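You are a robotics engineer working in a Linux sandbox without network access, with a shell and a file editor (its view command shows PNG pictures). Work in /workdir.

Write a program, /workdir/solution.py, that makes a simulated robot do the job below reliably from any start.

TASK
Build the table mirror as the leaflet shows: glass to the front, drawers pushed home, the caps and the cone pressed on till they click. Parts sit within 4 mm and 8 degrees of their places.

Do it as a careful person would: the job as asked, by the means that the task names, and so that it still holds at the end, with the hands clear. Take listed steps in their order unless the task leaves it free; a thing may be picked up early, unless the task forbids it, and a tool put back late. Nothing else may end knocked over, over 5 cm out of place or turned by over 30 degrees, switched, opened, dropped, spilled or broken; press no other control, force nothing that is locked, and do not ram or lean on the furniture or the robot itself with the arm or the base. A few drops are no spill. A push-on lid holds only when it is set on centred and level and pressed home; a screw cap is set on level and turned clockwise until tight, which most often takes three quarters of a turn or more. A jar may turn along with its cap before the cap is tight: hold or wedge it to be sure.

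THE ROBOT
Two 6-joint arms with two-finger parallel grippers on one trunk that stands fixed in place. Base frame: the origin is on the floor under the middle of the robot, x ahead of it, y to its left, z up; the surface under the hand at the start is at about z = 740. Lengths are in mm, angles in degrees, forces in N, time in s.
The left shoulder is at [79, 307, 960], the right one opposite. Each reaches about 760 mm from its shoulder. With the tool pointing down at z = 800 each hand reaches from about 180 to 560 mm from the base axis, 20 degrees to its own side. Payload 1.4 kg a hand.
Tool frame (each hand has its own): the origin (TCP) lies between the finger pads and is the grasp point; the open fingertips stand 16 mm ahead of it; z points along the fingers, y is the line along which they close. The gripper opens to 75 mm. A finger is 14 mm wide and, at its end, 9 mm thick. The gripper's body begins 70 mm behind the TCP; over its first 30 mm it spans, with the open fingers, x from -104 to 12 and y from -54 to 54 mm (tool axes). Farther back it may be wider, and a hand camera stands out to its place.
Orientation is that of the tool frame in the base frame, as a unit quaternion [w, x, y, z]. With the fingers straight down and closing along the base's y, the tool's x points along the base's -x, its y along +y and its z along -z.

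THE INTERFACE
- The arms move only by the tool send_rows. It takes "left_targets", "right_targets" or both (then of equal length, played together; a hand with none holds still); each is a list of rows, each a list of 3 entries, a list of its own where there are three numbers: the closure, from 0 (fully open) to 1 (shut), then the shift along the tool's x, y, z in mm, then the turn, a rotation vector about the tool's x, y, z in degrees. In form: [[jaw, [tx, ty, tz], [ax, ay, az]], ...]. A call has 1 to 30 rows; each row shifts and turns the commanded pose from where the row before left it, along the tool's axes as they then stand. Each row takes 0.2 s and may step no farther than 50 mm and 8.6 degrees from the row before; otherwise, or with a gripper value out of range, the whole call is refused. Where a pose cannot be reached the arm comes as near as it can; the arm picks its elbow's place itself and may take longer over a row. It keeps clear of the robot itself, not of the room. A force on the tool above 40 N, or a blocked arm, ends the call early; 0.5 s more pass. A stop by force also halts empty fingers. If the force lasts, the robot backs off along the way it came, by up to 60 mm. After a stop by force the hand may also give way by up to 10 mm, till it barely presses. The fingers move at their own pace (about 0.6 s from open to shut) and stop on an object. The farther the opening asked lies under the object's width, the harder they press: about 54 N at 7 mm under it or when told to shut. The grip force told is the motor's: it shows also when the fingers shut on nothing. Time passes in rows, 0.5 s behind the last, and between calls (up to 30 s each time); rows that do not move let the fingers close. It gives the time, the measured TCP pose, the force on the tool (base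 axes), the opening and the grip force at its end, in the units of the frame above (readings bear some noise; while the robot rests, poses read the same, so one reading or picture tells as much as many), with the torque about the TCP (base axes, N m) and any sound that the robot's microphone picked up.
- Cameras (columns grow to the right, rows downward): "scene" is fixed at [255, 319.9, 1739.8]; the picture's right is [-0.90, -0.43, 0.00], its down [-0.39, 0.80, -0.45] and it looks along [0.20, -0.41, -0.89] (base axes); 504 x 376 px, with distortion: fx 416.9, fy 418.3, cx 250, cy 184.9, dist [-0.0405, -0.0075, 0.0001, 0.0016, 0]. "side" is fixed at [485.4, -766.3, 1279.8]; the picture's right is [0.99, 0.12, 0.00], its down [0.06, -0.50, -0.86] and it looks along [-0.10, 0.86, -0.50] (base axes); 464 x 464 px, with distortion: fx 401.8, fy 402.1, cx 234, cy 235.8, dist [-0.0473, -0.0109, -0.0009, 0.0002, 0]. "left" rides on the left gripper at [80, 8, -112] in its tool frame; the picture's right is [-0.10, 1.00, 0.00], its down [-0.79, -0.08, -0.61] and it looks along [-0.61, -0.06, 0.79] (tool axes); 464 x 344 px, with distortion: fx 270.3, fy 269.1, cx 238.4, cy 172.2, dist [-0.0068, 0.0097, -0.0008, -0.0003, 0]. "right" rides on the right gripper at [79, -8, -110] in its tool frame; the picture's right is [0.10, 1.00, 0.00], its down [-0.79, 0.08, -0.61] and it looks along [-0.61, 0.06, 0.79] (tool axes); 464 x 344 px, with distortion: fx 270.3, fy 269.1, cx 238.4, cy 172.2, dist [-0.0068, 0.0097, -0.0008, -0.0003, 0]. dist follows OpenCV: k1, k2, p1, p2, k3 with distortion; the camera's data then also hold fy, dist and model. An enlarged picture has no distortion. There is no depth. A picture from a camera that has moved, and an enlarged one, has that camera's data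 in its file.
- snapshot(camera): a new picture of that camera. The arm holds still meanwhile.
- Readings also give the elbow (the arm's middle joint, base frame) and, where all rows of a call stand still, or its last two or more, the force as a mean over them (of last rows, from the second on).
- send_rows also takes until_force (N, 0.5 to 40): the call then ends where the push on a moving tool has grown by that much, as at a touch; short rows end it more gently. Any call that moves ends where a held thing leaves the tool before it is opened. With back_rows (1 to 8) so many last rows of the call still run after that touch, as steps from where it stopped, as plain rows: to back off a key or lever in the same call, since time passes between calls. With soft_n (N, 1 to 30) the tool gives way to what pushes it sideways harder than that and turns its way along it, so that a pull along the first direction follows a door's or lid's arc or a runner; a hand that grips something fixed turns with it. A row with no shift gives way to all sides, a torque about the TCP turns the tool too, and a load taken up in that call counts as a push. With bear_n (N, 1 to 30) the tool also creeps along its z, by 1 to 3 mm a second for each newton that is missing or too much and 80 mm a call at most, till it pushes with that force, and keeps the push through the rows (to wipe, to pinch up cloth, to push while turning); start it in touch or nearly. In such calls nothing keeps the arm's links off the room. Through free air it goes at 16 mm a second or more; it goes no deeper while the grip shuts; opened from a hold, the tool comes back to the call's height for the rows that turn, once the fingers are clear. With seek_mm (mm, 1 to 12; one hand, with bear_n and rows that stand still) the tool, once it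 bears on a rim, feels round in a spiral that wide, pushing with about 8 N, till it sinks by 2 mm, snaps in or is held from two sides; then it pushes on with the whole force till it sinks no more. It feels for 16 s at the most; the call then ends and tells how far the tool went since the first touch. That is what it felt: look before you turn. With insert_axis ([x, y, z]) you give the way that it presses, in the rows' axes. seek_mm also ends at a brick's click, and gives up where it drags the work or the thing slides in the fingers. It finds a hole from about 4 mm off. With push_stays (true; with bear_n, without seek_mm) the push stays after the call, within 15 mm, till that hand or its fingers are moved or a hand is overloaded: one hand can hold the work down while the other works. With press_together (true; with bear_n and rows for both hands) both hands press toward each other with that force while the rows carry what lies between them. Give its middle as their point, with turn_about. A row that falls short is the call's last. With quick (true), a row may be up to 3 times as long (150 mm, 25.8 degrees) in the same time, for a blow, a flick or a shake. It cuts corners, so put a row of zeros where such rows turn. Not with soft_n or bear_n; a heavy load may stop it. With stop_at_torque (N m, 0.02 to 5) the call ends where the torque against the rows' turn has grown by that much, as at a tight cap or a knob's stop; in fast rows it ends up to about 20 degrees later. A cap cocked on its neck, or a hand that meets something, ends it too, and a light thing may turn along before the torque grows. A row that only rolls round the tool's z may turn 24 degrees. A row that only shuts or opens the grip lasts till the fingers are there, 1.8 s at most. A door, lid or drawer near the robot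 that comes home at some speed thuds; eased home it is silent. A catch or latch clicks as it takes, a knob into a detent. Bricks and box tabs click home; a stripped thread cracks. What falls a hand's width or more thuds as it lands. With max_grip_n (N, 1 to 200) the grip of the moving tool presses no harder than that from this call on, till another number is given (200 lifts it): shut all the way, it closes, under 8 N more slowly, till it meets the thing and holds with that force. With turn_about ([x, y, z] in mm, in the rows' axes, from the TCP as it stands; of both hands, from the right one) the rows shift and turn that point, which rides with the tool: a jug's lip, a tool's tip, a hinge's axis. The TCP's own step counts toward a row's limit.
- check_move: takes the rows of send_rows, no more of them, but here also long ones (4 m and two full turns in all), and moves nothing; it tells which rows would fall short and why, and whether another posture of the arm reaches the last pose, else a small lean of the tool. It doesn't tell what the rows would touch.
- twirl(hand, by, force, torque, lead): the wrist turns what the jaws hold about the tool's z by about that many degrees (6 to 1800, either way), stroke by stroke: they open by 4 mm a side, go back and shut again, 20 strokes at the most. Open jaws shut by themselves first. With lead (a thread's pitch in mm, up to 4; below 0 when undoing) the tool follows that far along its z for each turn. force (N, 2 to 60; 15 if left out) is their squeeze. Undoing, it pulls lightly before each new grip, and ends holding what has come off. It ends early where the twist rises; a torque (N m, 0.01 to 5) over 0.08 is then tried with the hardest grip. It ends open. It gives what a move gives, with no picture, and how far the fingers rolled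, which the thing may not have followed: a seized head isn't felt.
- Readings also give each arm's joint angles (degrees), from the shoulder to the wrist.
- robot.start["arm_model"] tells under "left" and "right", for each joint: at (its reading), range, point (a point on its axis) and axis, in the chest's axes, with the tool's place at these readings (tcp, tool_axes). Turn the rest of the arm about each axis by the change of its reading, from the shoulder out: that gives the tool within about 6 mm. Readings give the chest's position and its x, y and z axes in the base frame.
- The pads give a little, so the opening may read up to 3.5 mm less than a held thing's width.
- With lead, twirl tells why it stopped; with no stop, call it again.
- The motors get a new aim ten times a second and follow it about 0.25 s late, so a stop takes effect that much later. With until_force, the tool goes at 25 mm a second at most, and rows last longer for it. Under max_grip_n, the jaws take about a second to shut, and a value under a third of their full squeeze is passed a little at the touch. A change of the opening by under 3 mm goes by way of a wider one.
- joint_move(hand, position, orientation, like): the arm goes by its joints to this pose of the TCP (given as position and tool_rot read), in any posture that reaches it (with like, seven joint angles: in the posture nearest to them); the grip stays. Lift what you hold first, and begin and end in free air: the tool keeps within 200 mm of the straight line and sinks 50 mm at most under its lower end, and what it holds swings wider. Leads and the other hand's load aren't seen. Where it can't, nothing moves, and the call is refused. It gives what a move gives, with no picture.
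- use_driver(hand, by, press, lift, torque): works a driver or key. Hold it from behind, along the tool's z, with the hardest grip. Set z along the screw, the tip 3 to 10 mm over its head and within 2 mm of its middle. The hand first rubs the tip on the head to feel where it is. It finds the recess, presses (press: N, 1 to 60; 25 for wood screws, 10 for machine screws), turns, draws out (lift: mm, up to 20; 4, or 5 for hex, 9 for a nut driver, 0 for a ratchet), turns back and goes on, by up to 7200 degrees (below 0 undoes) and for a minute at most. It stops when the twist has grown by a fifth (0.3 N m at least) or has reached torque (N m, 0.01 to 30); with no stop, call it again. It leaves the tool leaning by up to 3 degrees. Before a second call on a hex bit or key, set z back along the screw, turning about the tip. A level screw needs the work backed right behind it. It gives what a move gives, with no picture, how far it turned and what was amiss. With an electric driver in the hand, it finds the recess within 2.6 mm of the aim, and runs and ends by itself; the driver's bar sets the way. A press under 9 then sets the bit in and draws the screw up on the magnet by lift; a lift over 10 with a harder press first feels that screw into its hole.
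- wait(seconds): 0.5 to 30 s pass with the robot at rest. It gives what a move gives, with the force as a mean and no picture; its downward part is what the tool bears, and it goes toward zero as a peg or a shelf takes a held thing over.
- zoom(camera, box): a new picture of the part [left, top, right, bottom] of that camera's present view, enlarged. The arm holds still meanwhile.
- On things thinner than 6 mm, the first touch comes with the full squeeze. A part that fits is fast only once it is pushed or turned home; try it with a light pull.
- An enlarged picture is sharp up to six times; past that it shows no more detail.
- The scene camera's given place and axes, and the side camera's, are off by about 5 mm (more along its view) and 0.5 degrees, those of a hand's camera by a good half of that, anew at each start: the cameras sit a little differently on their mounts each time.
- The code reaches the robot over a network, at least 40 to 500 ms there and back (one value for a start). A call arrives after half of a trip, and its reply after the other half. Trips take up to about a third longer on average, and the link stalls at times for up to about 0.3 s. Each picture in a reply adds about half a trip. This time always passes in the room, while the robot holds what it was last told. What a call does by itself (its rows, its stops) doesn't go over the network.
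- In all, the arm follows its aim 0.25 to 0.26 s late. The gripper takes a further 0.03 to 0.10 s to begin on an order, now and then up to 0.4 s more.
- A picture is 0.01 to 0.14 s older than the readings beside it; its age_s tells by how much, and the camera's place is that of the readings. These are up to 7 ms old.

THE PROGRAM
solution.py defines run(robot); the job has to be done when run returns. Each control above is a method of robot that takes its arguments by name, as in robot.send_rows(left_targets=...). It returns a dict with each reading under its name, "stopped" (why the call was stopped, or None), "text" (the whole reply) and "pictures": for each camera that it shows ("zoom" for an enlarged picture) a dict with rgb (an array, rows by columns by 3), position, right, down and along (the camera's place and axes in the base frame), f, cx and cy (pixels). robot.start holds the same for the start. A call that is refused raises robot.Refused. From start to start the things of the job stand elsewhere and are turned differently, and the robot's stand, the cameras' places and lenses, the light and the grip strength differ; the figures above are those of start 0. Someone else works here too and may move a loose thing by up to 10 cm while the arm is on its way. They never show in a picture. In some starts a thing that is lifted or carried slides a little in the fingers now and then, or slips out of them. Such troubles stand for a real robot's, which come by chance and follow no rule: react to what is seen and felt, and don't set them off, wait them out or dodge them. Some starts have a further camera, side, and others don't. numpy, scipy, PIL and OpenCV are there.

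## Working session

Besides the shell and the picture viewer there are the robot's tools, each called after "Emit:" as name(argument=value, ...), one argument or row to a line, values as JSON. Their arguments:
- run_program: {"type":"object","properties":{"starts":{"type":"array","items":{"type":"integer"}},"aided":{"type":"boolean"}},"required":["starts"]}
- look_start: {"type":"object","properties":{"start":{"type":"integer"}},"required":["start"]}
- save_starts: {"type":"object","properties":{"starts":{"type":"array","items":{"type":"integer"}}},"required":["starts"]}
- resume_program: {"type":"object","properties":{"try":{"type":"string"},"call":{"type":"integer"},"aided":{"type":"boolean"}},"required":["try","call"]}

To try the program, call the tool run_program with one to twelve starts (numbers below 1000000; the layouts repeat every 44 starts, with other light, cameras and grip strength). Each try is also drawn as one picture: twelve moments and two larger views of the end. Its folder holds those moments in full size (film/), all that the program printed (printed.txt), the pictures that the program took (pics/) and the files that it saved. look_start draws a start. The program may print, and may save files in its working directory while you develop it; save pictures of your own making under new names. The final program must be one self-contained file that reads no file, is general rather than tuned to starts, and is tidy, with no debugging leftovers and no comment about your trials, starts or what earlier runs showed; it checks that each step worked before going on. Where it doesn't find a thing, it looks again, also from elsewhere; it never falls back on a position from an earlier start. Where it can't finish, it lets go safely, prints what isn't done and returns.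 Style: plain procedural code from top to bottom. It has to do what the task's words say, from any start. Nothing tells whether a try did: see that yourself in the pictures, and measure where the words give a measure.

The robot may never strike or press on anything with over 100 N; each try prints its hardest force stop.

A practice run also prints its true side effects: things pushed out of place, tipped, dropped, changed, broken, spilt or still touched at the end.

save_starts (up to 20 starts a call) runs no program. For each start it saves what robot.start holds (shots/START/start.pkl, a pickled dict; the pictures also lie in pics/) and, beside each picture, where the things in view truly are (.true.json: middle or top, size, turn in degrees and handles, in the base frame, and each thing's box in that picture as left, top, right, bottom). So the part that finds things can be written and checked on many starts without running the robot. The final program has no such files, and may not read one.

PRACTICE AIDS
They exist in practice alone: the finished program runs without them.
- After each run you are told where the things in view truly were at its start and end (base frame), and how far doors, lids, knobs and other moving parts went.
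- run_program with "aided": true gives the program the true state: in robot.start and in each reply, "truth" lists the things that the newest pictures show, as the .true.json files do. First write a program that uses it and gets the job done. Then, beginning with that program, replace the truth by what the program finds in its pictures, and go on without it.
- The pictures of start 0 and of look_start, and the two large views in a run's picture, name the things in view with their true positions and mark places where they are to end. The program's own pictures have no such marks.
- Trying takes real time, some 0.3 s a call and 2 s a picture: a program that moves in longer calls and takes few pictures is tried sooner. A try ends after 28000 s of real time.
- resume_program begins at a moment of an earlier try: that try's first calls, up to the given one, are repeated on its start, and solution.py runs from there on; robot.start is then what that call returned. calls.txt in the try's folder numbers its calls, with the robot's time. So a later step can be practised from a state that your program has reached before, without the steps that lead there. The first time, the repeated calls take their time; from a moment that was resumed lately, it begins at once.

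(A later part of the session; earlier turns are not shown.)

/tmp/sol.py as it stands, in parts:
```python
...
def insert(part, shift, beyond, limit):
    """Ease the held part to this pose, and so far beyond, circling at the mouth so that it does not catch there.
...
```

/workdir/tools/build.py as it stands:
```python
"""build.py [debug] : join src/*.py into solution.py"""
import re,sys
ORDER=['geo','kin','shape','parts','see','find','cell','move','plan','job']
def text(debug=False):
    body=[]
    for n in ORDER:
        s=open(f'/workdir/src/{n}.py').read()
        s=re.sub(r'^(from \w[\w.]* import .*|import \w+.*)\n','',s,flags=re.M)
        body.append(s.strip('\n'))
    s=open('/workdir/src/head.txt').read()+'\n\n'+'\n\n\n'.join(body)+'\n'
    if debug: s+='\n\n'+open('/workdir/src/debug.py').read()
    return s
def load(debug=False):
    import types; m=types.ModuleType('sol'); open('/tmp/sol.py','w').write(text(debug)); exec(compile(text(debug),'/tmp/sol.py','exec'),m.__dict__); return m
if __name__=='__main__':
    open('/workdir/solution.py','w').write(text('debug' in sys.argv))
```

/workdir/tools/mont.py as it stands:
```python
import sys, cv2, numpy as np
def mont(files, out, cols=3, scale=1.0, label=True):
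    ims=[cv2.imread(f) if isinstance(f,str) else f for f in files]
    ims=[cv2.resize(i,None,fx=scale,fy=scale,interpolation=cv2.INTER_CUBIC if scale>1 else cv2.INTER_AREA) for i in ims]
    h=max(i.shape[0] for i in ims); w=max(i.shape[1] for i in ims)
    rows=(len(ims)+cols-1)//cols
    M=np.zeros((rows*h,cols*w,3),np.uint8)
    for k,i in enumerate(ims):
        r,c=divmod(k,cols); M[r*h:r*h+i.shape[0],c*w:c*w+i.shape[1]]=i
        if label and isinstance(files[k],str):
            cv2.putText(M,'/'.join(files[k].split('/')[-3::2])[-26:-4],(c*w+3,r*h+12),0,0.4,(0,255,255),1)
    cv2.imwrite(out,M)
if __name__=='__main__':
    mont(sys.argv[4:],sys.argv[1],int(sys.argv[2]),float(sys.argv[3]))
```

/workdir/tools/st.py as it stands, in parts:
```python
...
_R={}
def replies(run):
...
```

```bash
cd /workdir && cat src/debug.py tools/st.py tools/brief.sh tools/lg.sh; cat src/geo.py | head -80; cat hook.py; cat src/head.txt
```

```text
# ================================================================ development only
import pickle as _pk, time as _time, os as _os, traceback as _tb, zlib as _zl
np.set_printoptions(precision=1, suppress=True, linewidth=220)
_D = {'n': 0, 'log': None, 'rec': None, 'truth': {}, 'looks': 0, 't0': _time.time(), 'views': [], 'depth': 0}


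def _say(*a):
    if _D['log'] is None:
        _D['log'] = open('debug.txt', 'w')
    print(f"[{_D['n']}]", *a, file=_D['log'], flush=True)


def _truth_of(name):
    key = {'chest': 'chest', 'mirror': 'round', 'drawer': name.split()[0] + ' mini', 'post': 'mirror post', 'cap': 'post cap',
           'dish': 'dish', 'cone': 'cone', 'stand': 'stand', 'board': 'board'}[kind_of(name)]
    return [t for t in _D.get('last', []) if key in t['name']]


def _rel(name, T):
    """estimate and truth in the chest's frame"""
    if 'chest' not in PLACE and HELD.get('name') != 'chest':
        return ''
    C = PLACE.get('chest', T)
    mid = lambda n, X: apply(X, (0, 0, 37) if n == 'chest' else shape_of(n)['middle'])
    est = mid(name, T)
    if name == 'chest':
        tr = _truth_of(name)
        return f"est {est} y{yaw_of(T):.1f} t{tilt_of(T):.1f}" + (f" true {tr[0]['centre']} y{tr[0]['yaw']} t{tr[0]['tilt']}" if tr else '')
    out = f"inchest {apply(inv(C), T[:3, 3])} r{rotvec(inv(C) @ T)}"
    tc, tr = _truth_of('chest'), _truth_of(name)
    if tc and tr:
        off = np.array(tc[0]['centre']) - mid('chest', C)
        t = min(tr, key=lambda t: np.linalg.norm(t['centre'] - off - est))
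        out += f" err {(est + off - t['centre']) @ C[:3, :3]} ttilt {t.get('tilt')}"
    return out


_command = command
def command(control, **kw):
    if not _os.environ.get('REPLAY'):
        with open('states.pkl', 'ab') as f:
            _pk.dump((_D['n'], {k: v for k, v in JOB.items() if k not in ('robot', 'now', 'views', 'screens')}, ARM, HELD, SEATED, PLACE, DOUBT, DONE), f)
    _D['n'] += 1
    r = _command(control, **kw)
    if _D['rec'] is None:
        _D['rec'] = open('replies.pkl', 'wb') if not _os.environ.get('REPLAY') else False
        if _D['rec']:
            _pk.dump(JOB['robot'].start, _D['rec'])
    if _D['rec']:
        slim = dict(r, pictures={c: dict(p, rgb=cv2.imencode('.png', p['rgb'])[1]) for c, p in r.get('pictures', {}).items()})
        _pk.dump((control, kw, slim), _D['rec']); _D['rec'].flush()
    if r.get('truth'):
        _D['last'] = r['truth']
    if control in ('send_rows', 'wait'):
        h = 'left' if 'left_targets' in kw else 'right'
        rows = kw.get(h + '_targets', [])
        opts = {k: v for k, v in kw.items() if 'targets' not in k}
        extra = {k: v for k, v in r.items() if not k.startswith(('left', 'right', 'chest')) and k not in ('text', 'clock', 'pictures', 'truth') and v}
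        net = np.sum([row[1] for row in rows], axis=0) @ read_pose(h)[:3, :3].T if rows else 0
        _say(f"  {h[0]} {len(rows)} d{net} {opts or ''} p{np.array(r[h + '_position'])} F{np.array(r[h + '_force'])} gap {r[h + '_finger_gap']} {extra or ''}")
    return r


_take_view = take_view
def take_view(camera, box=None):
    v = _take_view(camera, box)
    _D['views'].append(v)
    return v


def _overlay(view, things, others, text=''):
    im = view['rgb'][..., ::-1].copy()
    if things:
        pts, _, _, owner = outline(view, things, others, 5)
        for p in project(view, pts)[0]:
            cv2.circle(im, (int(p[0] * 16), int(p[1] * 16)), 8, (0, 255, 255), -1, cv2.LINE_AA, 4)
    cv2.putText(im, text, (3, 14), 0, 0.45, (255, 255, 255), 1)
    return im


_match_room = match_room
def match_room(*a):
    _D['fit'] = _match_room(*a)
    return _D['fit']


_locate = locate
def locate(*a, **k):
    r = _locate(*a, **k)
    _D.setdefault('loc', []).append(f"{r['score']:.2f}({r['share']:.2f},{r['colour']:.2f},{r['amount']:.0f})")
    return r


_look = look
def look(hand, name=None, *a, **k):
    _D['views'], _D['loc'], _D['fit'] = [], [], None
    before, was, held = tool_pose(hand), dict(PLACE), HELD.get('T')
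    t = _time.time()
    verdict = _look(hand, name, *a, **k)
    T, fit = tool_pose(hand), _D['fit']
    _say(f"LOOK {hand[0]} {name} {verdict} fix {as_vector(T @ inv(before), T[:3, 3])[:3]}"
         + (f" m {fit['matched']:.0f}/{fit['amount'].sum():.0f}" if fit else ''), *_D['loc'])
    if name and verdict == 'found':
        d = as_vector(PLACE[name] @ inv(was[name]), middle_of(*thing(name)))
        _say(f"   {name} moved{' MUCH' if abs(d).max() > 2 else ''} {d} {_rel(name, PLACE[name])}")
    if HELD.get('hand') == hand:
        d = as_vector(HELD['T'] @ inv(held), np.zeros(3))
        _say(f"   held {HELD['name']} slid{' MUCH' if abs(d).max() > 2.5 else ''} {d} {_rel(HELD['name'], T @ HELD['T'])}")
    ims = [_overlay(v, [thing(n) for n in PLACE] + load_of(hand, T), [p + (1.0,) for p in gripper_at(T, read_gap(hand))],
                    f"{_D['n']} {name}") for v in _D['views']]
    _os.makedirs('dbg', exist_ok=True)
    cv2.imwrite(f"dbg/{_D['n']:04d}.jpg", np.hstack([im[:344] if len(im) >= 344 else np.pad(im, ((0, 344 - len(im)), (0, 0), (0, 0))) for im in ims]), [1, 90])
    return verdict


_measure = measure
def measure(name, *a):
    _D['loc'] = []
    at, score, plain = _measure(name, *a)
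    _say('MEASURE', name, plain, *_D['loc'], 'NONE' if score < FOUND else
         f"off {middle_of(shape_of(name), at) - middle_of(shape_of(name), seat_near(name, at))} " + _rel(name, PLACE['chest'] @ at))
    return at, score, plain


_push = push
def push(hand, *a, **k):
    lag = _push(hand, *a, **k)
    _say('   lag', lag @ PLACE['chest'][:3, :3] if 'chest' in PLACE else lag)
    return lag


_went_in = went_in
def went_in(name, *a):
    r = _went_in(name, *a)
    _say('WENT_IN' if r else 'STUCK', name, JOB['heard'].split())
    return r


_take_stock = take_stock
def take_stock(view, names):
    _D['loc'] = []
    r = _take_stock(view, names)
    _say('STOCK missing', [n for n in names if n not in PLACE], '; '.join(f"{n} {_rel(n, PLACE[n])}" for n in PLACE if n == 'chest'))
    _os.makedirs('dbg', exist_ok=True)
    cv2.imwrite(f"dbg/{_D['n']:04d}s.jpg", _overlay(view, [thing(n) for n in PLACE], []), [1, 90])
    return r


def _traced(name):
    inner = globals()[name]
    def outer(*a, **k):
        _say(name.upper(), *[x for x in a if isinstance(x, str)],
             *[f"{x['hand']} pitch {x['way']['pitch']} w {x['way']['width']} cost {x['cost']:.1f}"
               for x in a if isinstance(x, dict) and 'way' in x], f"t={_time.time() - _D['t0']:.0f}")
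        try:
            return inner(*a, **k)
        except Trouble as e:
            if not getattr(e, 'said', False):
                _say('TROUBLE', e); e.said = True
            raise
    globals()[name] = outer


for _n in ('survey', 'calibrate', 'take', 'line_up', 'let_go', 'put_down', 'set_chest', 'push_home', 'bring', 'recover', 'inspect', 'centre_mirror', 'next_step'):
    if _n in globals():
        _traced(_n)

def restore(robot, run_dir, n):
    """state of an earlier try after its call n"""
    with open(f'/workdir/runs/{run_dir}/states.pkl', 'rb') as f:
        while True:
            st = _pk.load(f)
            if st[0] == n:
                break
    for store, saved in zip((JOB, ARM, HELD, SEATED, PLACE, DOUBT, DONE), st[1:]):
        store.clear()
        store.update(saved)
    JOB.update(robot=robot, now=robot.start, heard=JOB.get('heard', ''), troubles=JOB.get('troubles', 0))
    _D['n'] = n
    cv2.setNumThreads(1)
    if 'left_position' not in robot.start:
        command('wait', seconds=0.5)


_run = run
def run(robot):
    try:
        if _os.path.exists('/workdir/hook.py'):
            exec(open('/workdir/hook.py').read(), globals())
        _run(robot)
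    except Exception:
        _say(_tb.format_exc())
        print('CRASH', _tb.format_exc().splitlines()[-1])
    _say(f"END t={_time.time() - _D['t0']:.0f} cpu={_time.process_time():.0f}")
"""at(run, n): module with the state of a run after call n, whose robot replays the recorded replies"""
import sys,os,pickle; sys.path.insert(0,'/workdir/tools')
os.environ['REPLAY']='1'
import build, numpy as np, cv2
from mont import mont
_R={}
def replies(run):
    if run not in _R:
        out=[]
        with open(f'/workdir/runs/{run}/replies.pkl','rb') as f:
            out.append((None,None,pickle.load(f)))
            try:
                while True: out.append(pickle.load(f))
            except EOFError: pass
        _R[run]=out
    return _R[run]
class Robot:
    class Refused(Exception): pass
    def __init__(s,run,n):
        s.R=replies(run); s.n=n
        s.start=next(r[2] for r in s.R[n::-1] if 'left_position' in r[2])
    def __getattr__(s,control):
        def f(**kw):
            s.n+=1; c,k,r=s.R[s.n]
            assert c==control,(s.n,c,control)
            return dict(r,pictures={c:dict(p,rgb=cv2.imdecode(p['rgb'],1)) for c,p in r.get('pictures',{}).items()})
        return f
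os.makedirs('/tmp/w',exist_ok=True)
m=build.load(True)
m._say=lambda *a:print(*a)
def at(run,n):
    os.chdir('/tmp/w')
    m.restore(Robot(run,n),run,n)
    m._D['last']=next((r[2]['truth'] for r in replies(run)[n::-1] if r[2].get('truth')),[])
    return m
def draw(view,things,others=(),scale=2,col=(0,255,255),sp=6,r=10):
    im=cv2.resize(view['rgb'][...,::-1],None,fx=scale,fy=scale,interpolation=cv2.INTER_CUBIC).copy()
    if things:
        for p in m.project(view,m.outline(view,things,others,spacing=sp)[0])[0]:
            q=(p+0.5)*scale-0.5
            cv2.circle(im,(int(q[0]*16),int(q[1]*16)),r,col,-1,cv2.LINE_AA,4)
    return im
def show(hand,scale=2,sp=7,r=14,out='/workdir/v/a.png',which=None,extra=()):
    T=m.tool_pose(hand)
    th=[m.thing(n) for n in m.PLACE]+m.load_of(hand,T)+list(extra); ot=[p+(1.0,) for p in m.gripper_at(T,m.read_gap(hand))]
    vs=m.JOB['views'] if which is None else [m.JOB['views'][which]]
    ims=[draw(v,th,ot,scale,sp=sp,r=r) for v in vs]
    h=min(len(i) for i in ims)
    cv2.imwrite(out,np.hstack([i[:h] for i in ims]))
#!/bin/sh
# brief.sh RUNDIR : main events
grep -E "TAKE|TROUBLE|STUCK|WENT_IN|MEASURE|END|Error|MUCH|PUSH_HOME" runs/$1/debug.txt | sed 's/  */ /g; s/\[ /[/g; s/ \]/]/g; s/ t=[0-9]*$//; s/ inchest \[[^]]*\]//; s/ True / /; s/(\([0-9.]*\),[0-9.]*,\([0-9]*\))/(\2)/; s/ est .*//; s/ drawer//' | grep -v "${2:-XXX}" | cut -c1-130
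#!/bin/sh
# lg.sh RUNDIR FROMPATTERN N [GREP-V] : short log
sed -n "/$2/,\$p" runs/$1/debug.txt | sed 's/  */ /g; s/\[ /[/g; s/ \]/]/g' | grep -v "^\[[0-9]*\] [lr] [0-9]* d" | grep -v "chest moved \[" | sed 's/fix \[[^]]*\]//; s/slid \[[^]]*\]//; s/ t=[0-9]*$//' | grep -v "${4:-XXX}" | cut -c1-170 | head -${3:-50}
import numpy as np
import cv2
from scipy.spatial.transform import Rotation


# ---------------------------------------------------------------- rigid motions (mm, degrees)

def rot(vec):
    return cv2.Rodrigues(np.radians(np.asarray(vec, float)))[0]


def rotvec(R):
    return np.degrees(Rotation.from_matrix(R[:3, :3]).as_rotvec())


def pose(p=(0, 0, 0), turn=(0, 0, 0)):
    T = np.eye(4)
    T[:3, :3] = rot(turn)
    T[:3, 3] = p
    return T


def inv(T):
    out = np.eye(4)
    out[:3, :3] = T[:3, :3].T
    out[:3, 3] = -T[:3, :3].T @ T[:3, 3]
    return out


def apply(T, pts):
    return np.asarray(pts, float) @ T[:3, :3].T + T[:3, 3]


def shifted(T, d):
    out = T.copy()
    out[:3, 3] += d
    return out


def unit(v):
    v = np.asarray(v, float)
    return v / np.maximum(np.linalg.norm(v, axis=-1, keepdims=True), 1e-9)


def yaw_of(T):
    return np.degrees(np.arctan2(T[1, 0] - T[0, 1], T[0, 0] + T[1, 1]))


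def tilt_of(T):
    return np.degrees(np.arccos(np.clip(T[2, 2], -1, 1)))


def wrap(a, period=360.0):
    return (a + period / 2) % period - period / 2


def gap_between(A, B):
    """Distance and angle between two poses."""
    return np.linalg.norm(A[:3, 3] - B[:3, 3]), np.linalg.norm(rotvec(inv(A) @ B))


def alike(poses, T, turn, shift):
    """Which poses differ from T by less than about this turn (in radians) and shift."""
    return np.abs((poses - T)[..., :3, :] / (turn, turn, turn, shift)).max(axis=(-1, -2)) < 1


def blend(A, B, s):
    T = A @ pose(turn=s * rotvec(inv(A) @ B))
    T[:3, 3] = (1 - s) * A[:3, 3] + s * B[:3, 3]
    return T


def tool_down(p, heading=0.0, pitch=0.0, roll=0.0):
    """Tool pose whose camera faces along heading; pitch leans the fingers that way, roll sideways."""
    return pose(p, (0, 0, heading)) @ pose(turn=(roll, 0, 0)) @ pose(turn=(0, 180 - pitch, 0))
MOST_TROUBLES = 6
"""Build the table mirror as the leaflet shows.

The fixed camera finds the parts by laying their shapes on its pictures. The hand cameras then tell where
the hands truly are, and guide each part into its seat.
"""
import cv2
import numpy as np
from scipy.linalg import block_diag
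from scipy.spatial import ConvexHull
from scipy.spatial.transform import Rotation
```

```bash
cd /workdir && sh tools/lg.sh 022_start7 "BRING mirror" 70
```

```text
[316] BRING mirror
[316] TAKE mirror right pitch 45 w 9.8 cost 0.5
[319] LOOK r mirror found  m 1009/1229 0.72(0.81,0.85,80)
[319] mirror moved MUCH [0.1 3. 0.6 -0.2 -0.1 -0.3] inchest [209.1 39.2 64.8] r[0. -0.6 -0.4] err [-3.3 -0.4 -0.1] ttilt 0
[321] LOOK r mirror found  m 397/523 0.63(0.74,0.78,101)
[321] mirror moved [0.1 0.6 -0. -0.4 -0. 0.] inchest [208.5 39.3 64.8] r[0. -1. -0.4] err [-3.9 -0.2 -0.1] ttilt 0
[324] LINE_UP
[327] LOOK r chest found  m 161/381 0.75(0.82,0.88,53) 0.73(0.82,0.84,324) 0.76(0.86,0.83,294)
[327] chest moved MUCH [6.3 -3.5 -0.2 0. 0.5 2.2] est [482.9 43.2 785.8] y-87.1 t0.4 true [476.0, 50.0, 785.0] y-89.0 t0
[327] held mirror  inchest [11.2 -1. 234.7] r[-0. -1.5 -1.3] err [-6.8 -7.4 -6.5] ttilt 1
[330] LOOK r chest found  m 232/256 0.55(0.76,0.61,23) 0.75(0.83,0.86,313) 0.77(0.86,0.86,326)
[330] chest moved MUCH [-4.2 1.8 0.1 0.1 0.3 -1.7] est [478.6 44.9 785.8] y-88.9 t0.7 true [476.0, 50.0, 785.0] y-89.0 t0
[330] held mirror  inchest [1.1 29.3 187.1] r[0.8 -1.4 1.7] err [-4.4 -3.2 -1.2] ttilt 2
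[333] LOOK r chest found  m 299/328 0.54(0.71,0.65,38) 0.76(0.85,0.86,316) 0.78(0.87,0.85,312)
[333] chest moved MUCH [-2.2 0.8 -0.4 -0.2 -0.4 -0.5] est [476.5 45.6 785.4] y-89.4 t0.3 true [476.0, 50.0, 785.0] y-89.0 t0
[333] held mirror  inchest [2.3 30.3 173.6] r[-0.5 -0.6 0.7] err [-1.6 -1.3 -0.5] ttilt 3
[336] LOOK r chest found  m 345/394 0.52(0.72,0.61,56) 0.74(0.83,0.85,315) 0.76(0.85,0.85,324)
[336] held mirror  inchest [3.5 25.4 174.7] r[-0.1 -0.8 -0.5] err [-0.7 -2.4 -0.5] ttilt 4
[339] LOOK r chest found  m 234/247 0.74(0.98,0.64,18) 0.76(0.85,0.85,317) 0.76(0.86,0.84,321)
[339] held mirror  inchest [1.1 27.8 176.1] r[0.6 -0.7 -0.3] err [-0.2 -2.2 -0.1] ttilt 5
[340] lag [3.1 -2.6 -10.6]
[340] STUCK mirror []
[341] LINE_UP
[344] LOOK r chest found  m 245/295 0.69(0.75,0.88,42) 0.72(0.81,0.85,314) 0.75(0.85,0.84,299)
[344] held mirror  inchest [9.4 9.7 237.8] r[-0.1 -0.5 0.2] err [-2.3 -1.2 -0.2] ttilt 3
[347] LOOK r chest hidden  m 155/166 0.27(0.85,0.03,22) 0.76(0.84,0.86,317) 0.78(0.87,0.86,304)
[347] held mirror  inchest [1.1 27.1 183.1] r[-0.1 -1. 0.] err [-2.1 -2.1 -1.] ttilt 3
[350] LOOK r chest found  m 314/339 0.60(0.85,0.57,46) 0.75(0.84,0.84,317) 0.78(0.87,0.85,310)
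[350] held mirror  inchest [3.5 25.7 173.1] r[0.1 -0.8 0.1] err [1.2 -2.2 -0.1] ttilt 4
[353] LOOK r chest hidden  m 152/161 0.00(0.00,0.00,0) 0.74(0.84,0.84,319) 0.74(0.84,0.83,315)
[353] held mirror  inchest [-0.3 28.6 176.7] r[0.5 -0.3 0.1] err [1.3 -2.4 -0.6] ttilt 5
[356] LOOK r chest hidden  m 238/267 0.30(0.76,0.13,28) 0.76(0.84,0.86,317) 0.77(0.86,0.85,312)
[356] held mirror  inchest [0.8 25.5 172.2] r[-0.4 -0.6 -0.3] err [2.4 -2.4 -0.] ttilt 5
[357] lag [0. 0.3 -1.7]
[358] lag [4.4 0.1 -9.3]
[358] STUCK mirror []
[359] LINE_UP
[362] LOOK r chest hidden  m 100/106 0.22(0.72,0.00,5) 0.74(0.82,0.86,315) 0.74(0.84,0.82,334)
[362] held mirror  inchest [1.7 25.6 238.5] r[0. -0.5 0.2] err [0.5 0.2 -0.7] ttilt 6
[362] TROUBLE the place for the mirror is not where it was
[362] RECOVER
[363] SURVEY
[371] STOCK missing [] chest est [475.6 47.2 784.7] y-89.1 t0.3 true [477.0, 50.0, 785.0] y-89.0 t0
[371] NEXT_STEP
[371] BRING mirror
[371] LINE_UP
[375] LOOK r chest unclear  m 4/7
[375] held mirror  inchest [-10.8 8.8 237.7] r[-5.2 3.3 -1.3] err [2. -2.4 -2.4] ttilt 10
[375] TROUBLE the place for the mirror is not where it was
[375] RECOVER
[376] SURVEY
[384] STOCK missing [] chest est [475.7 47.2 784.5] y-89.2 t0.5 true [477.0, 50.0, 785.0] y-89.0 t0
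[384] NEXT_STEP
[384] BRING mirror
[384] LINE_UP
[388] LOOK r chest unclear  m 11/14
[388] held mirror  inchest [-10.8 8.8 234.4] r[-5.5 3. -1.2] err [5.7 -2.3 0.4] ttilt 12
[388] TROUBLE the place for the mirror is not where it was
[388] RECOVER
[389] SURVEY
[395] STOCK missing [] chest est [475.8 47.3 784.2] y-89.2 t0.6 true [477.0, 50.0, 785.0] y-89.0 t0
[395] NEXT_STEP
[395] BRING mirror
[395] LINE_UP
[400] LOOK r chest found  m 353/416 0.75(0.79,0.93,89) 0.00(0.00,0.00,0) 0.00(0.00,0.00,0)
[400] held mirror  inchest [-10.8 -34.1 183.5] r[-7.1 -2.9 2.9] err [5.8 -0.3 1.4] ttilt 9
[403] LOOK r chest found  m 212/232 0.65(0.86,0.66,24) 0.75(0.84,0.84,327) 0.77(0.86,0.85,319)
[403] held mirror  inchest [-4. 24.1 182.5] r[-0.8 1.9 0.2] err [4.8 -0.2 1.4] ttilt 8
[406] LOOK r chest hidden  m 190/198 0.18(0.60,0.00,2) 0.77(0.86,0.86,328) 0.78(0.87,0.85,321)
[406] held mirror  inchest [-0.4 27.2 174.5] r[-0.2 0.6 -0.5] err [3.4 -1. 2.5] ttilt 6
```

```bash
cd /workdir && for s in 3 6; do sh tools/lg.sh 022_start$s "BRING mirror" 200 | grep -E "mirror|TROUB|lag"; echo; done
```

```text
[369] BRING mirror
[369] TAKE mirror right pitch 45 w 9.8 cost 0.8
[372] LOOK r mirror found  m 1031/1266 0.74(0.81,0.87,79)
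[372] mirror moved [1.6 0.9 0.4 0.3 -0.3 -0.1] inchest [221.9 16.2 64.8] r[-0.5 0.7 0.2] err [-0.5 -0.2 0.5] ttilt 0
[374] LOOK r mirror found  m 450/558 0.69(0.81,0.79,101)
[374] mirror moved [-0.1 0.3 0.2 -0.1 0. -0.1] inchest [221.7 16.1 65.] r[-0.5 0.6 0.1] err [-0.8 -0.3 0.7] ttilt 0
[380] held mirror  inchest [5.1 14.5 241.3] r[0.7 -0.7 0.6] err [-1.9 0.7 0.4] ttilt 1
[383] held mirror  inchest [1.6 27.7 182.] r[-0.1 -0.3 0.] err [0.1 0.6 1.2] ttilt 1
[386] held mirror  inchest [1.8 26.9 172.] r[-0.2 -0.1 0.1] err [-0.6 0.8 1.1] ttilt 1
[389] held mirror  inchest [1.1 27.3 175.3] r[-0.1 -0.1 0.] err [-0.4 1.1 0.5] ttilt 1
[392] held mirror  inchest [0.2 27.2 175.5] r[0.2 0.1 -0.1] err [-0.4 1.1 1.7] ttilt 1
[393] lag [0.4 0.8 -0.]
[394] lag [1.1 0.7 -1.3]
[395] lag [1.7 -0.2 -1.4]
[395] WENT_IN mirror []
[401] MEASURE mirror True 0.70(0.74,0.93,476) off [-0.4 -0.4 0.4] inchest [-0.4 26.1 138.1] r[0.6 0.2 0.1] err [-0.1 -0.1 1.2] ttilt 0
[419] lag [0.1 0.1 -1.1]
[420] lag [-0.2 -0. -2.5]
[447] lag [-2.9 -3.3 -5.4]
[458] lag [-0.8 -0.3 0.8]
[459] lag [-1.1 -0.3 -1.6]
[467] MEASURE mirror True 0.74(0.81,0.87,335) off [-0.9 -0.3 0.5] inchest [-0.9 26.2 138.2] r[0.5 0.7 -0.1] err [0.9 -0.1 1.2] ttilt 0

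[386] BRING mirror
[386] TAKE mirror right pitch 45 w 9.8 cost 1.4
[389] LOOK r mirror found  m 1062/1319 0.64(0.70,0.88,80)
[389] mirror moved [-0.4 1.6 1.6 0.2 1.2 -0.1] inchest [196.3 63.6 65.7] r[-0. 0.1 -0.9] err [-0.6 1.9 1.4] ttilt 0
[391] LOOK r mirror found  m 450/599 0.63(0.73,0.81,101)
[391] mirror moved [-0. 0.3 0.2 0. 0.2 -0.1] inchest [196. 63.5 65.9] r[-0.2 0.1 -0.9] err [-0.9 1.9 1.6] ttilt 0
[399] held mirror  inchest [0.8 24.2 238.2] r[-0. -0.3 1.6] err [-0.7 0.8 1.3] ttilt 1
[402] held mirror  inchest [1.9 27. 184.9] r[-0. 0.3 -0.6] err [-0.2 1.6 1.] ttilt 0
[405] held mirror  inchest [2.2 25.6 171.7] r[-0. 0.3 -0.6] err [0.7 0.4 0.7] ttilt 1
[408] held mirror  inchest [2.6 25.5 175.7] r[0.2 -0.1 -0.] err [2.1 0.5 1.7] ttilt 1
[411] held mirror  inchest [0.8 26.8 173.6] r[-0.1 0.1 -0.1] err [2.3 -0.1 1.6] ttilt 1
[412] lag [2.5 -1.3 -5.5]
[412] STUCK mirror []
[416] held mirror  inchest [6.3 17.8 240.] r[0.3 -0.4 0.1] err [-0.2 0.8 1.1] ttilt 1
[419] held mirror  inchest [-0.1 27.1 185.2] r[-0.1 -0.4 0.3] err [1.8 0.1 1.2] ttilt 1
[422] held mirror  inchest [0.4 26. 173.5] r[-0.2 0.2 -0.1] err [2.9 0.1 2.5] ttilt 0
[423] lag [5.2 -4. -7.2]
[423] STUCK mirror []
[427] held mirror  inchest [5. 24.7 238.5] r[-0. -0.8 -0.1] err [4. 0.6 2.5] ttilt 1
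[430] held mirror  inchest [1.4 28. 184.4] r[0.6 -0.2 -0.4] err [3.8 0.5 2.3] ttilt 1
[433] held mirror  inchest [1.2 26.5 173.5] r[-0.7 0.5 0.4] err [3.5 0.7 1.5] ttilt 1
[434] lag [2.3 -2.9 -5.8]
[434] STUCK mirror []
[438] held mirror  inchest [3. 18.3 237.2] r[0.3 -0.9 -0.4] err [-0.8 0.2 4.3] ttilt 4
[441] held mirror  inchest [-2. 27.2 184.6] r[-0.3 -0.6 0.6] err [1.8 0.3 4.6] ttilt 4
[444] held mirror  inchest [-1.8 25.3 174.8] r[-0.6 -0.7 1.3] err [1.2 0.1 3.8] ttilt 3
[447] held mirror  inchest [-0.2 27. 174.] r[0.2 -0.8 0.1] err [2.7 -0.2 4.1] ttilt 2
[450] held mirror  inchest [-2.3 27.4 175.8] r[0. -0.8 0.] err [2.7 0.3 3.9] ttilt 1
[451] lag [5.1 -1. -8.7]
[451] STUCK mirror []
[455] held mirror  inchest [1.6 26.9 240.2] r[0.5 -0.2 -1.] err [4.3 0.5 4.3] ttilt 1
[455] TROUBLE the place for the mirror is not where it was
[462] BRING mirror
[465] held mirror  inchest [-14.4 -29.8 192.2] r[-6.3 -2.2 2.8] err [3.3 2.3 3.3] ttilt 8
[468] held mirror  inchest [-1.4 20. 181.7] r[-1.8 -1. -0.] err [4. 0.3 2.7] ttilt 2
[471] held mirror  inchest [1.1 26.9 174.9] r[0. -0.2 0.1] err [4.9 0.9 2.9] ttilt 1
[474] held mirror  inchest [0.1 28.1 175.1] r[0.6 -0.3 -0.1] err [5. 0.1 2.1] ttilt 1
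[477] held mirror  inchest [-1.3 27.1 175.4] r[0. 0.5 0.4] err [4.6 0.2 1.4] ttilt 2
[478] lag [-0.7 1.3 -0.3]
[479] lag [-0.2 0.9 -1.2]
[480] lag [-0.6 0.1 -4.]
[480] WENT_IN mirror []
[486] MEASURE mirror True 0.69(0.75,0.89,466) off [-0. -0.2 0.2] inchest [-0. 26.3 137.9] r[0.4 0.1 0.4] err [1.4 -0.4 1.] ttilt 0
[512] lag [-0.3 -0. -1.8]
[513] lag [-1.1 1.1 -3.1]
[539] lag [-0.1 0.8 -0.9]
[540] lag [-0.4 0.4 -3.6]
[548] MEASURE mirror True 0.69(0.80,0.80,334) off [-0.6 -0.4 0.4] inchest [-0.6 26.1 138.1] r[0.3 0.8 0.2] err [0.9 0.1 1.1] ttilt 0
```

```bash
cd /workdir && ls runs/022_start3 runs/022_start3/film; cat > tools/endtruth.py <<'E'
import sys; sys.path.insert(0,'/workdir/tools')
import st, numpy as np
for run in sys.argv[1:]:
    R=st.replies(run)
    seen={}
    for c,k,r in R[::-1]:
        if r.get('truth') and any('chest' in t['name'] for t in r['truth']) and any('round' in t['name'] for t in r['truth']):
            tr=r['truth']; break
    ch=[t for t in tr if 'chest' in t['name']][0]
    print(run, ch['centre'], ch['yaw'])
    a=np.radians(ch['yaw']); Rm=np.array([[np.cos(a),-np.sin(a),0],[np.sin(a),np.cos(a),0],[0,0,1]])
    for t in tr:
        d=(np.array(t['centre'])-ch['centre'])@Rm
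        if np.abs(d).max()<160: print('   ',t['name'][:30],d.round(1),t.get('yaw'),t.get('tilt'))
    st._R.clear()
E
OMP_NUM_THREADS=1 python3 tools/endtruth.py 022_start3 022_start6 022_start9 022_start1
```

```text
runs/022_start3:
calls.txt
dbg
debug.txt
film
film.png
pics
printed.txt
replies.pkl
solution.py
states.pkl

runs/022_start3/film:
00_0s.png
01_39s.png
02_69s.png
03_115s.png
04_165s.png
05_210s.png
06_292s.png
07_355s.png
08_490s.png
09_678s.png
10_756s.png
11_860s.png
022_start3 [465.0, 1.0, 785.0] -93.0
    cream drawer chest [0. 0. 0.] -93.0 0
    green mini drawer [-63.7  -7.3  -8. ] -94.0 0
    pink mini drawer [ 0.4 -8.  -8. ] -94.0 0
    purple mini drawer [64.4 -6.6 -8. ] -94.0 0
    gold mirror post [-73.5  26.2  69. ] -93.0 0
    gold mirror post [73.7 25.9 69. ] -93.0 0
    round pink mirror [ -3.4  25.9 100. ] -93.0 0
    blue earring dish [-40.  -20.1  23. ] 87.0 0
    white post cap [ 73.7  25.9 125. ] -84.0 0
    white post cap [-73.5  26.2 125. ] -50.0 0
    yellow ring cone [ 50.2 -21.4  40. ] 178.0 0
022_start6 [469.0, 28.0, 785.0] -93.0
    cream drawer chest [0. 0. 0.] -93.0 0
    green mini drawer [-64.8  -6.4  -8. ] -93.0 0
    pink mini drawer [-0.5 -9.  -8. ] -95.0 0
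    purple mini drawer [63.5 -7.7 -8. ] -92.0 0
    gold mirror post [-73.5  27.2  68. ] -93.0 0
    gold mirror post [74.7 25.9 68. ] -94.0 0
    round pink mirror [ -4.4  25.8 100. ] -93.0 0
    blue earring dish [-41.1 -18.2  23. ] 1.0 0
    white post cap [ 74.7  25.9 125. ] -113.0 0
    white post cap [-74.5  27.1 125. ] -142.0 0
    yellow ring cone [ 49.2 -22.5  40. ] 143.0 0
022_start9 [463.0, -1.0, 785.0] -81.0
    cream drawer chest [0. 0. 0.] -81.0 0
    green mini drawer [-63.9  -7.1  -8. ] -82.0 0
    pink mini drawer [-0.3 -8.1 -8. ] -79.0 0
    purple mini drawer [63.7 -7.  -8. ] -80.0 0
    gold mirror post [-73.9  25.9  68. ] -81.0 0
    gold mirror post [74.1 26.7 68. ] -81.0 0
    round pink mirror [ -3.   25.8 100. ] -81.0 0
    blue earring dish [-39.6 -20.   23. ] -19.0 0
    white post cap [ 74.1  26.7 125. ] -118.0 0
    white post cap [-74.   24.9 126. ] 16.0 0
    yellow ring cone [ 50.2 -22.1  40. ] -171.0 0
022_start1 [466.0, 90.0, 785.0] -95.0
    cream drawer chest [0. 0. 0.] -95.0 0
    green mini drawer [-63.7  -6.6  -8. ] -96.0 0
    pink mini drawer [ 0.6 -7.  -8. ] -96.0 0
    purple mini drawer [63.9 -7.5 -8. ] -96.0 0
    gold mirror post [-73.6  26.7  68. ] -95.0 0
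    gold mirror post [75.  26.6 68. ] -95.0 0
    round pink mirror [  0.7  26.2 100. ] -95.0 0
    blue earring dish [-39.4 -19.5  23. ] 3.0 0
    white post cap [ 75.   26.6 125. ] -41.0 0
    white post cap [-73.6  26.7 125. ] -86.0 0
    yellow ring cone [ 50.1 -21.7  40. ] 80.0 0
    green felt board [ 17.7 -75.7 -41. ] -95.0 0
```

```bash
cd /workdir && cat > tools/series.py <<'E'
import sys; sys.path.insert(0,'/workdir/tools')
import st, numpy as np
run,key,n0=sys.argv[1],sys.argv[2],int(sys.argv[3])
n1=int(sys.argv[4]) if len(sys.argv)>4 else 10**6
R=st.replies(run); last=None; clock=0
for n,(c,k,r) in enumerate(R):
    clock=r.get('clock',clock)
    tr=r.get('truth') or []
    ch=[t for t in tr if 'chest' in t['name']]
    if n<n0 or n>n1 or not ch: continue
    ch=ch[0]
    a=np.radians(ch['yaw']); Rm=np.array([[np.cos(a),-np.sin(a),0],[np.sin(a),np.cos(a),0],[0,0,1]])
    s=' | '.join(f"{((np.array(t['centre'])-ch['centre'])@Rm).round(1)} y{t.get('yaw')} t{t.get('tilt')}" for t in tr if key in t['name'])
    if s and s!=last: print(n,c,round(clock),ch['centre'],ch['yaw'],s); last=s
E
OMP_NUM_THREADS=1 python3 tools/series.py 022_start3 round 392; OMP_NUM_THREADS=1 python3 tools/series.py 022_start6 round 477; tail -12 runs/022_start3/debug.txt | cut -c1-200
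```

```text
392 zoom 696 [465.0, 1.0, 785.0] -93.0 [  0.7  25.1 137. ] y-94.0 t1
393 send_rows 703 [465.0, 1.0, 785.0] -93.0 [ -1.3  24.  125. ] y-93.0 t1
394 send_rows 705 [465.0, 1.0, 785.0] -93.0 [ -2.3  23.9 113. ] y-93.0 t1
395 send_rows 707 [465.0, 1.0, 785.0] -93.0 [ -2.4  25.9 100. ] y-93.0 t1
396 send_rows 708 [465.0, 1.0, 785.0] -93.0 [ -3.4  25.9 100. ] y-94.0 t1
397 send_rows 709 [465.0, 1.0, 785.0] -93.0 [ -2.4  25.9 100. ] y-93.0 t0
419 send_rows 752 [465.0, 1.0, 785.0] -93.0 [ -2.4  26.9 100. ] y-93.0 t0
421 send_rows 755 [465.0, 1.0, 785.0] -93.0 [ -2.4  25.9 100. ] y-93.0 t0
447 send_rows 818 [465.0, 1.0, 785.0] -93.0 [ -1.4  27.  100. ] y-93.0 t0
448 send_rows 820 [465.0, 1.0, 785.0] -93.0 [ -2.4  25.9 100. ] y-93.0 t0
461 send_rows 840 [465.0, 1.0, 785.0] -93.0 [ -3.4  25.9 100. ] y-93.0 t0
477 zoom 820 [469.0, 28.0, 785.0] -93.0 [ -5.4  26.8 137. ] y-93.0 t2
478 send_rows 828 [469.0, 28.0, 785.0] -93.0 [ -3.3  24.9 124. ] y-93.0 t1
479 send_rows 829 [469.0, 28.0, 785.0] -93.0 [ -3.4  25.9 112. ] y-93.0 t1
480 send_rows 831 [469.0, 28.0, 785.0] -93.0 [ -4.4  25.8 102. ] y-93.0 t2
481 send_rows 832 [469.0, 28.0, 785.0] -93.0 [ -4.4  25.8 102. ] y-94.0 t2
482 send_rows 833 [469.0, 28.0, 785.0] -93.0 [ -4.4  25.8 100. ] y-94.0 t0
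512 send_rows 889 [469.0, 28.0, 785.0] -93.0 [ -3.4  25.9 100. ] y-93.0 t0
513 send_rows 890 [469.0, 28.0, 785.0] -93.0 [ -3.4  25.9 100. ] y-94.0 t0
515 send_rows 892 [469.0, 28.0, 785.0] -93.0 [ -4.4  25.8 100. ] y-93.0 t0
527 send_rows 913 [469.0, 28.0, 785.0] -93.0 [ -3.4  25.9 100. ] y-93.0 t0
539 send_rows 935 [469.0, 28.0, 785.0] -93.0 [ -4.4  25.8 100. ] y-93.0 t0
[467] MEASURE purple drawer True 0.49(0.59,0.76,35) off [-0.2  0.1 -0. ] inchest [ 63.7 -45.9  12.1] r[ 0.   0.  -0.2] err [-0.5 -1.1  1.2] ttilt 0
[467] MEASURE dish True 0.64(0.76,0.76,138) off [ 1.   0.3 -0.6] inchest [-39.3 -18.6  51.7] r[ 0.1  1.5 90. ] err [ 0.3  1.8 -1.2] ttilt 0
[467] MEASURE cone True 0.64(0.79,0.72,46) off [ 0.2 -1.3 -1.1] inchest [ 49.8 -23.   51.2] r[ 0.9  1.2 75. ] err [-0.7 -2.1 -0.4] ttilt 0
[467] MEASURE cap 1 False 0.00(0.00,0.00,0) NONE
[467] MEASURE cap 2 False 0.00(0.00,0.00,0) NONE
[468]   l 8 d[23.3 25.8 -1.9]  p[417.8  38.9 942. ] F[-1.9  2.5 -0.3] gap 74.8 
[470] LOOK l chest found fix [-0.6 -1.8  0.6] m 946/1469 0.56(0.65,0.79,614)
[470]    chest moved [ 0.5 -0.7 -0.4  1.2  0.5  0.4] est [467.4   6.7 785.1] y-93.0 t0.3 true [465.0, 1.0, 785.0] y-93.0 t0
[470] MEASURE cap 1 True 0.54(0.57,0.93,68) off [0.5 0.2 0.4] inchest [-73.6  26.7 150.7] r[-0.2  0.2 15. ] err [ 0.2  1.2 -0.2] ttilt 0
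[470] MEASURE cap 2 True 0.79(0.86,0.87,73) off [-0.1 -0.2  0.9] inchest [ 74.2  26.4 151.2] r[ -1.4  -1.  165. ] err [ 0.6  1.  -0.2] ttilt 0
[471]   l 18 d[-376.7   87.5   95.7]  p[153.3 364.6 997.6] F[ 0.  -0.2 -1.2] gap 74.8 
[471] END t=1125 cpu=161
```

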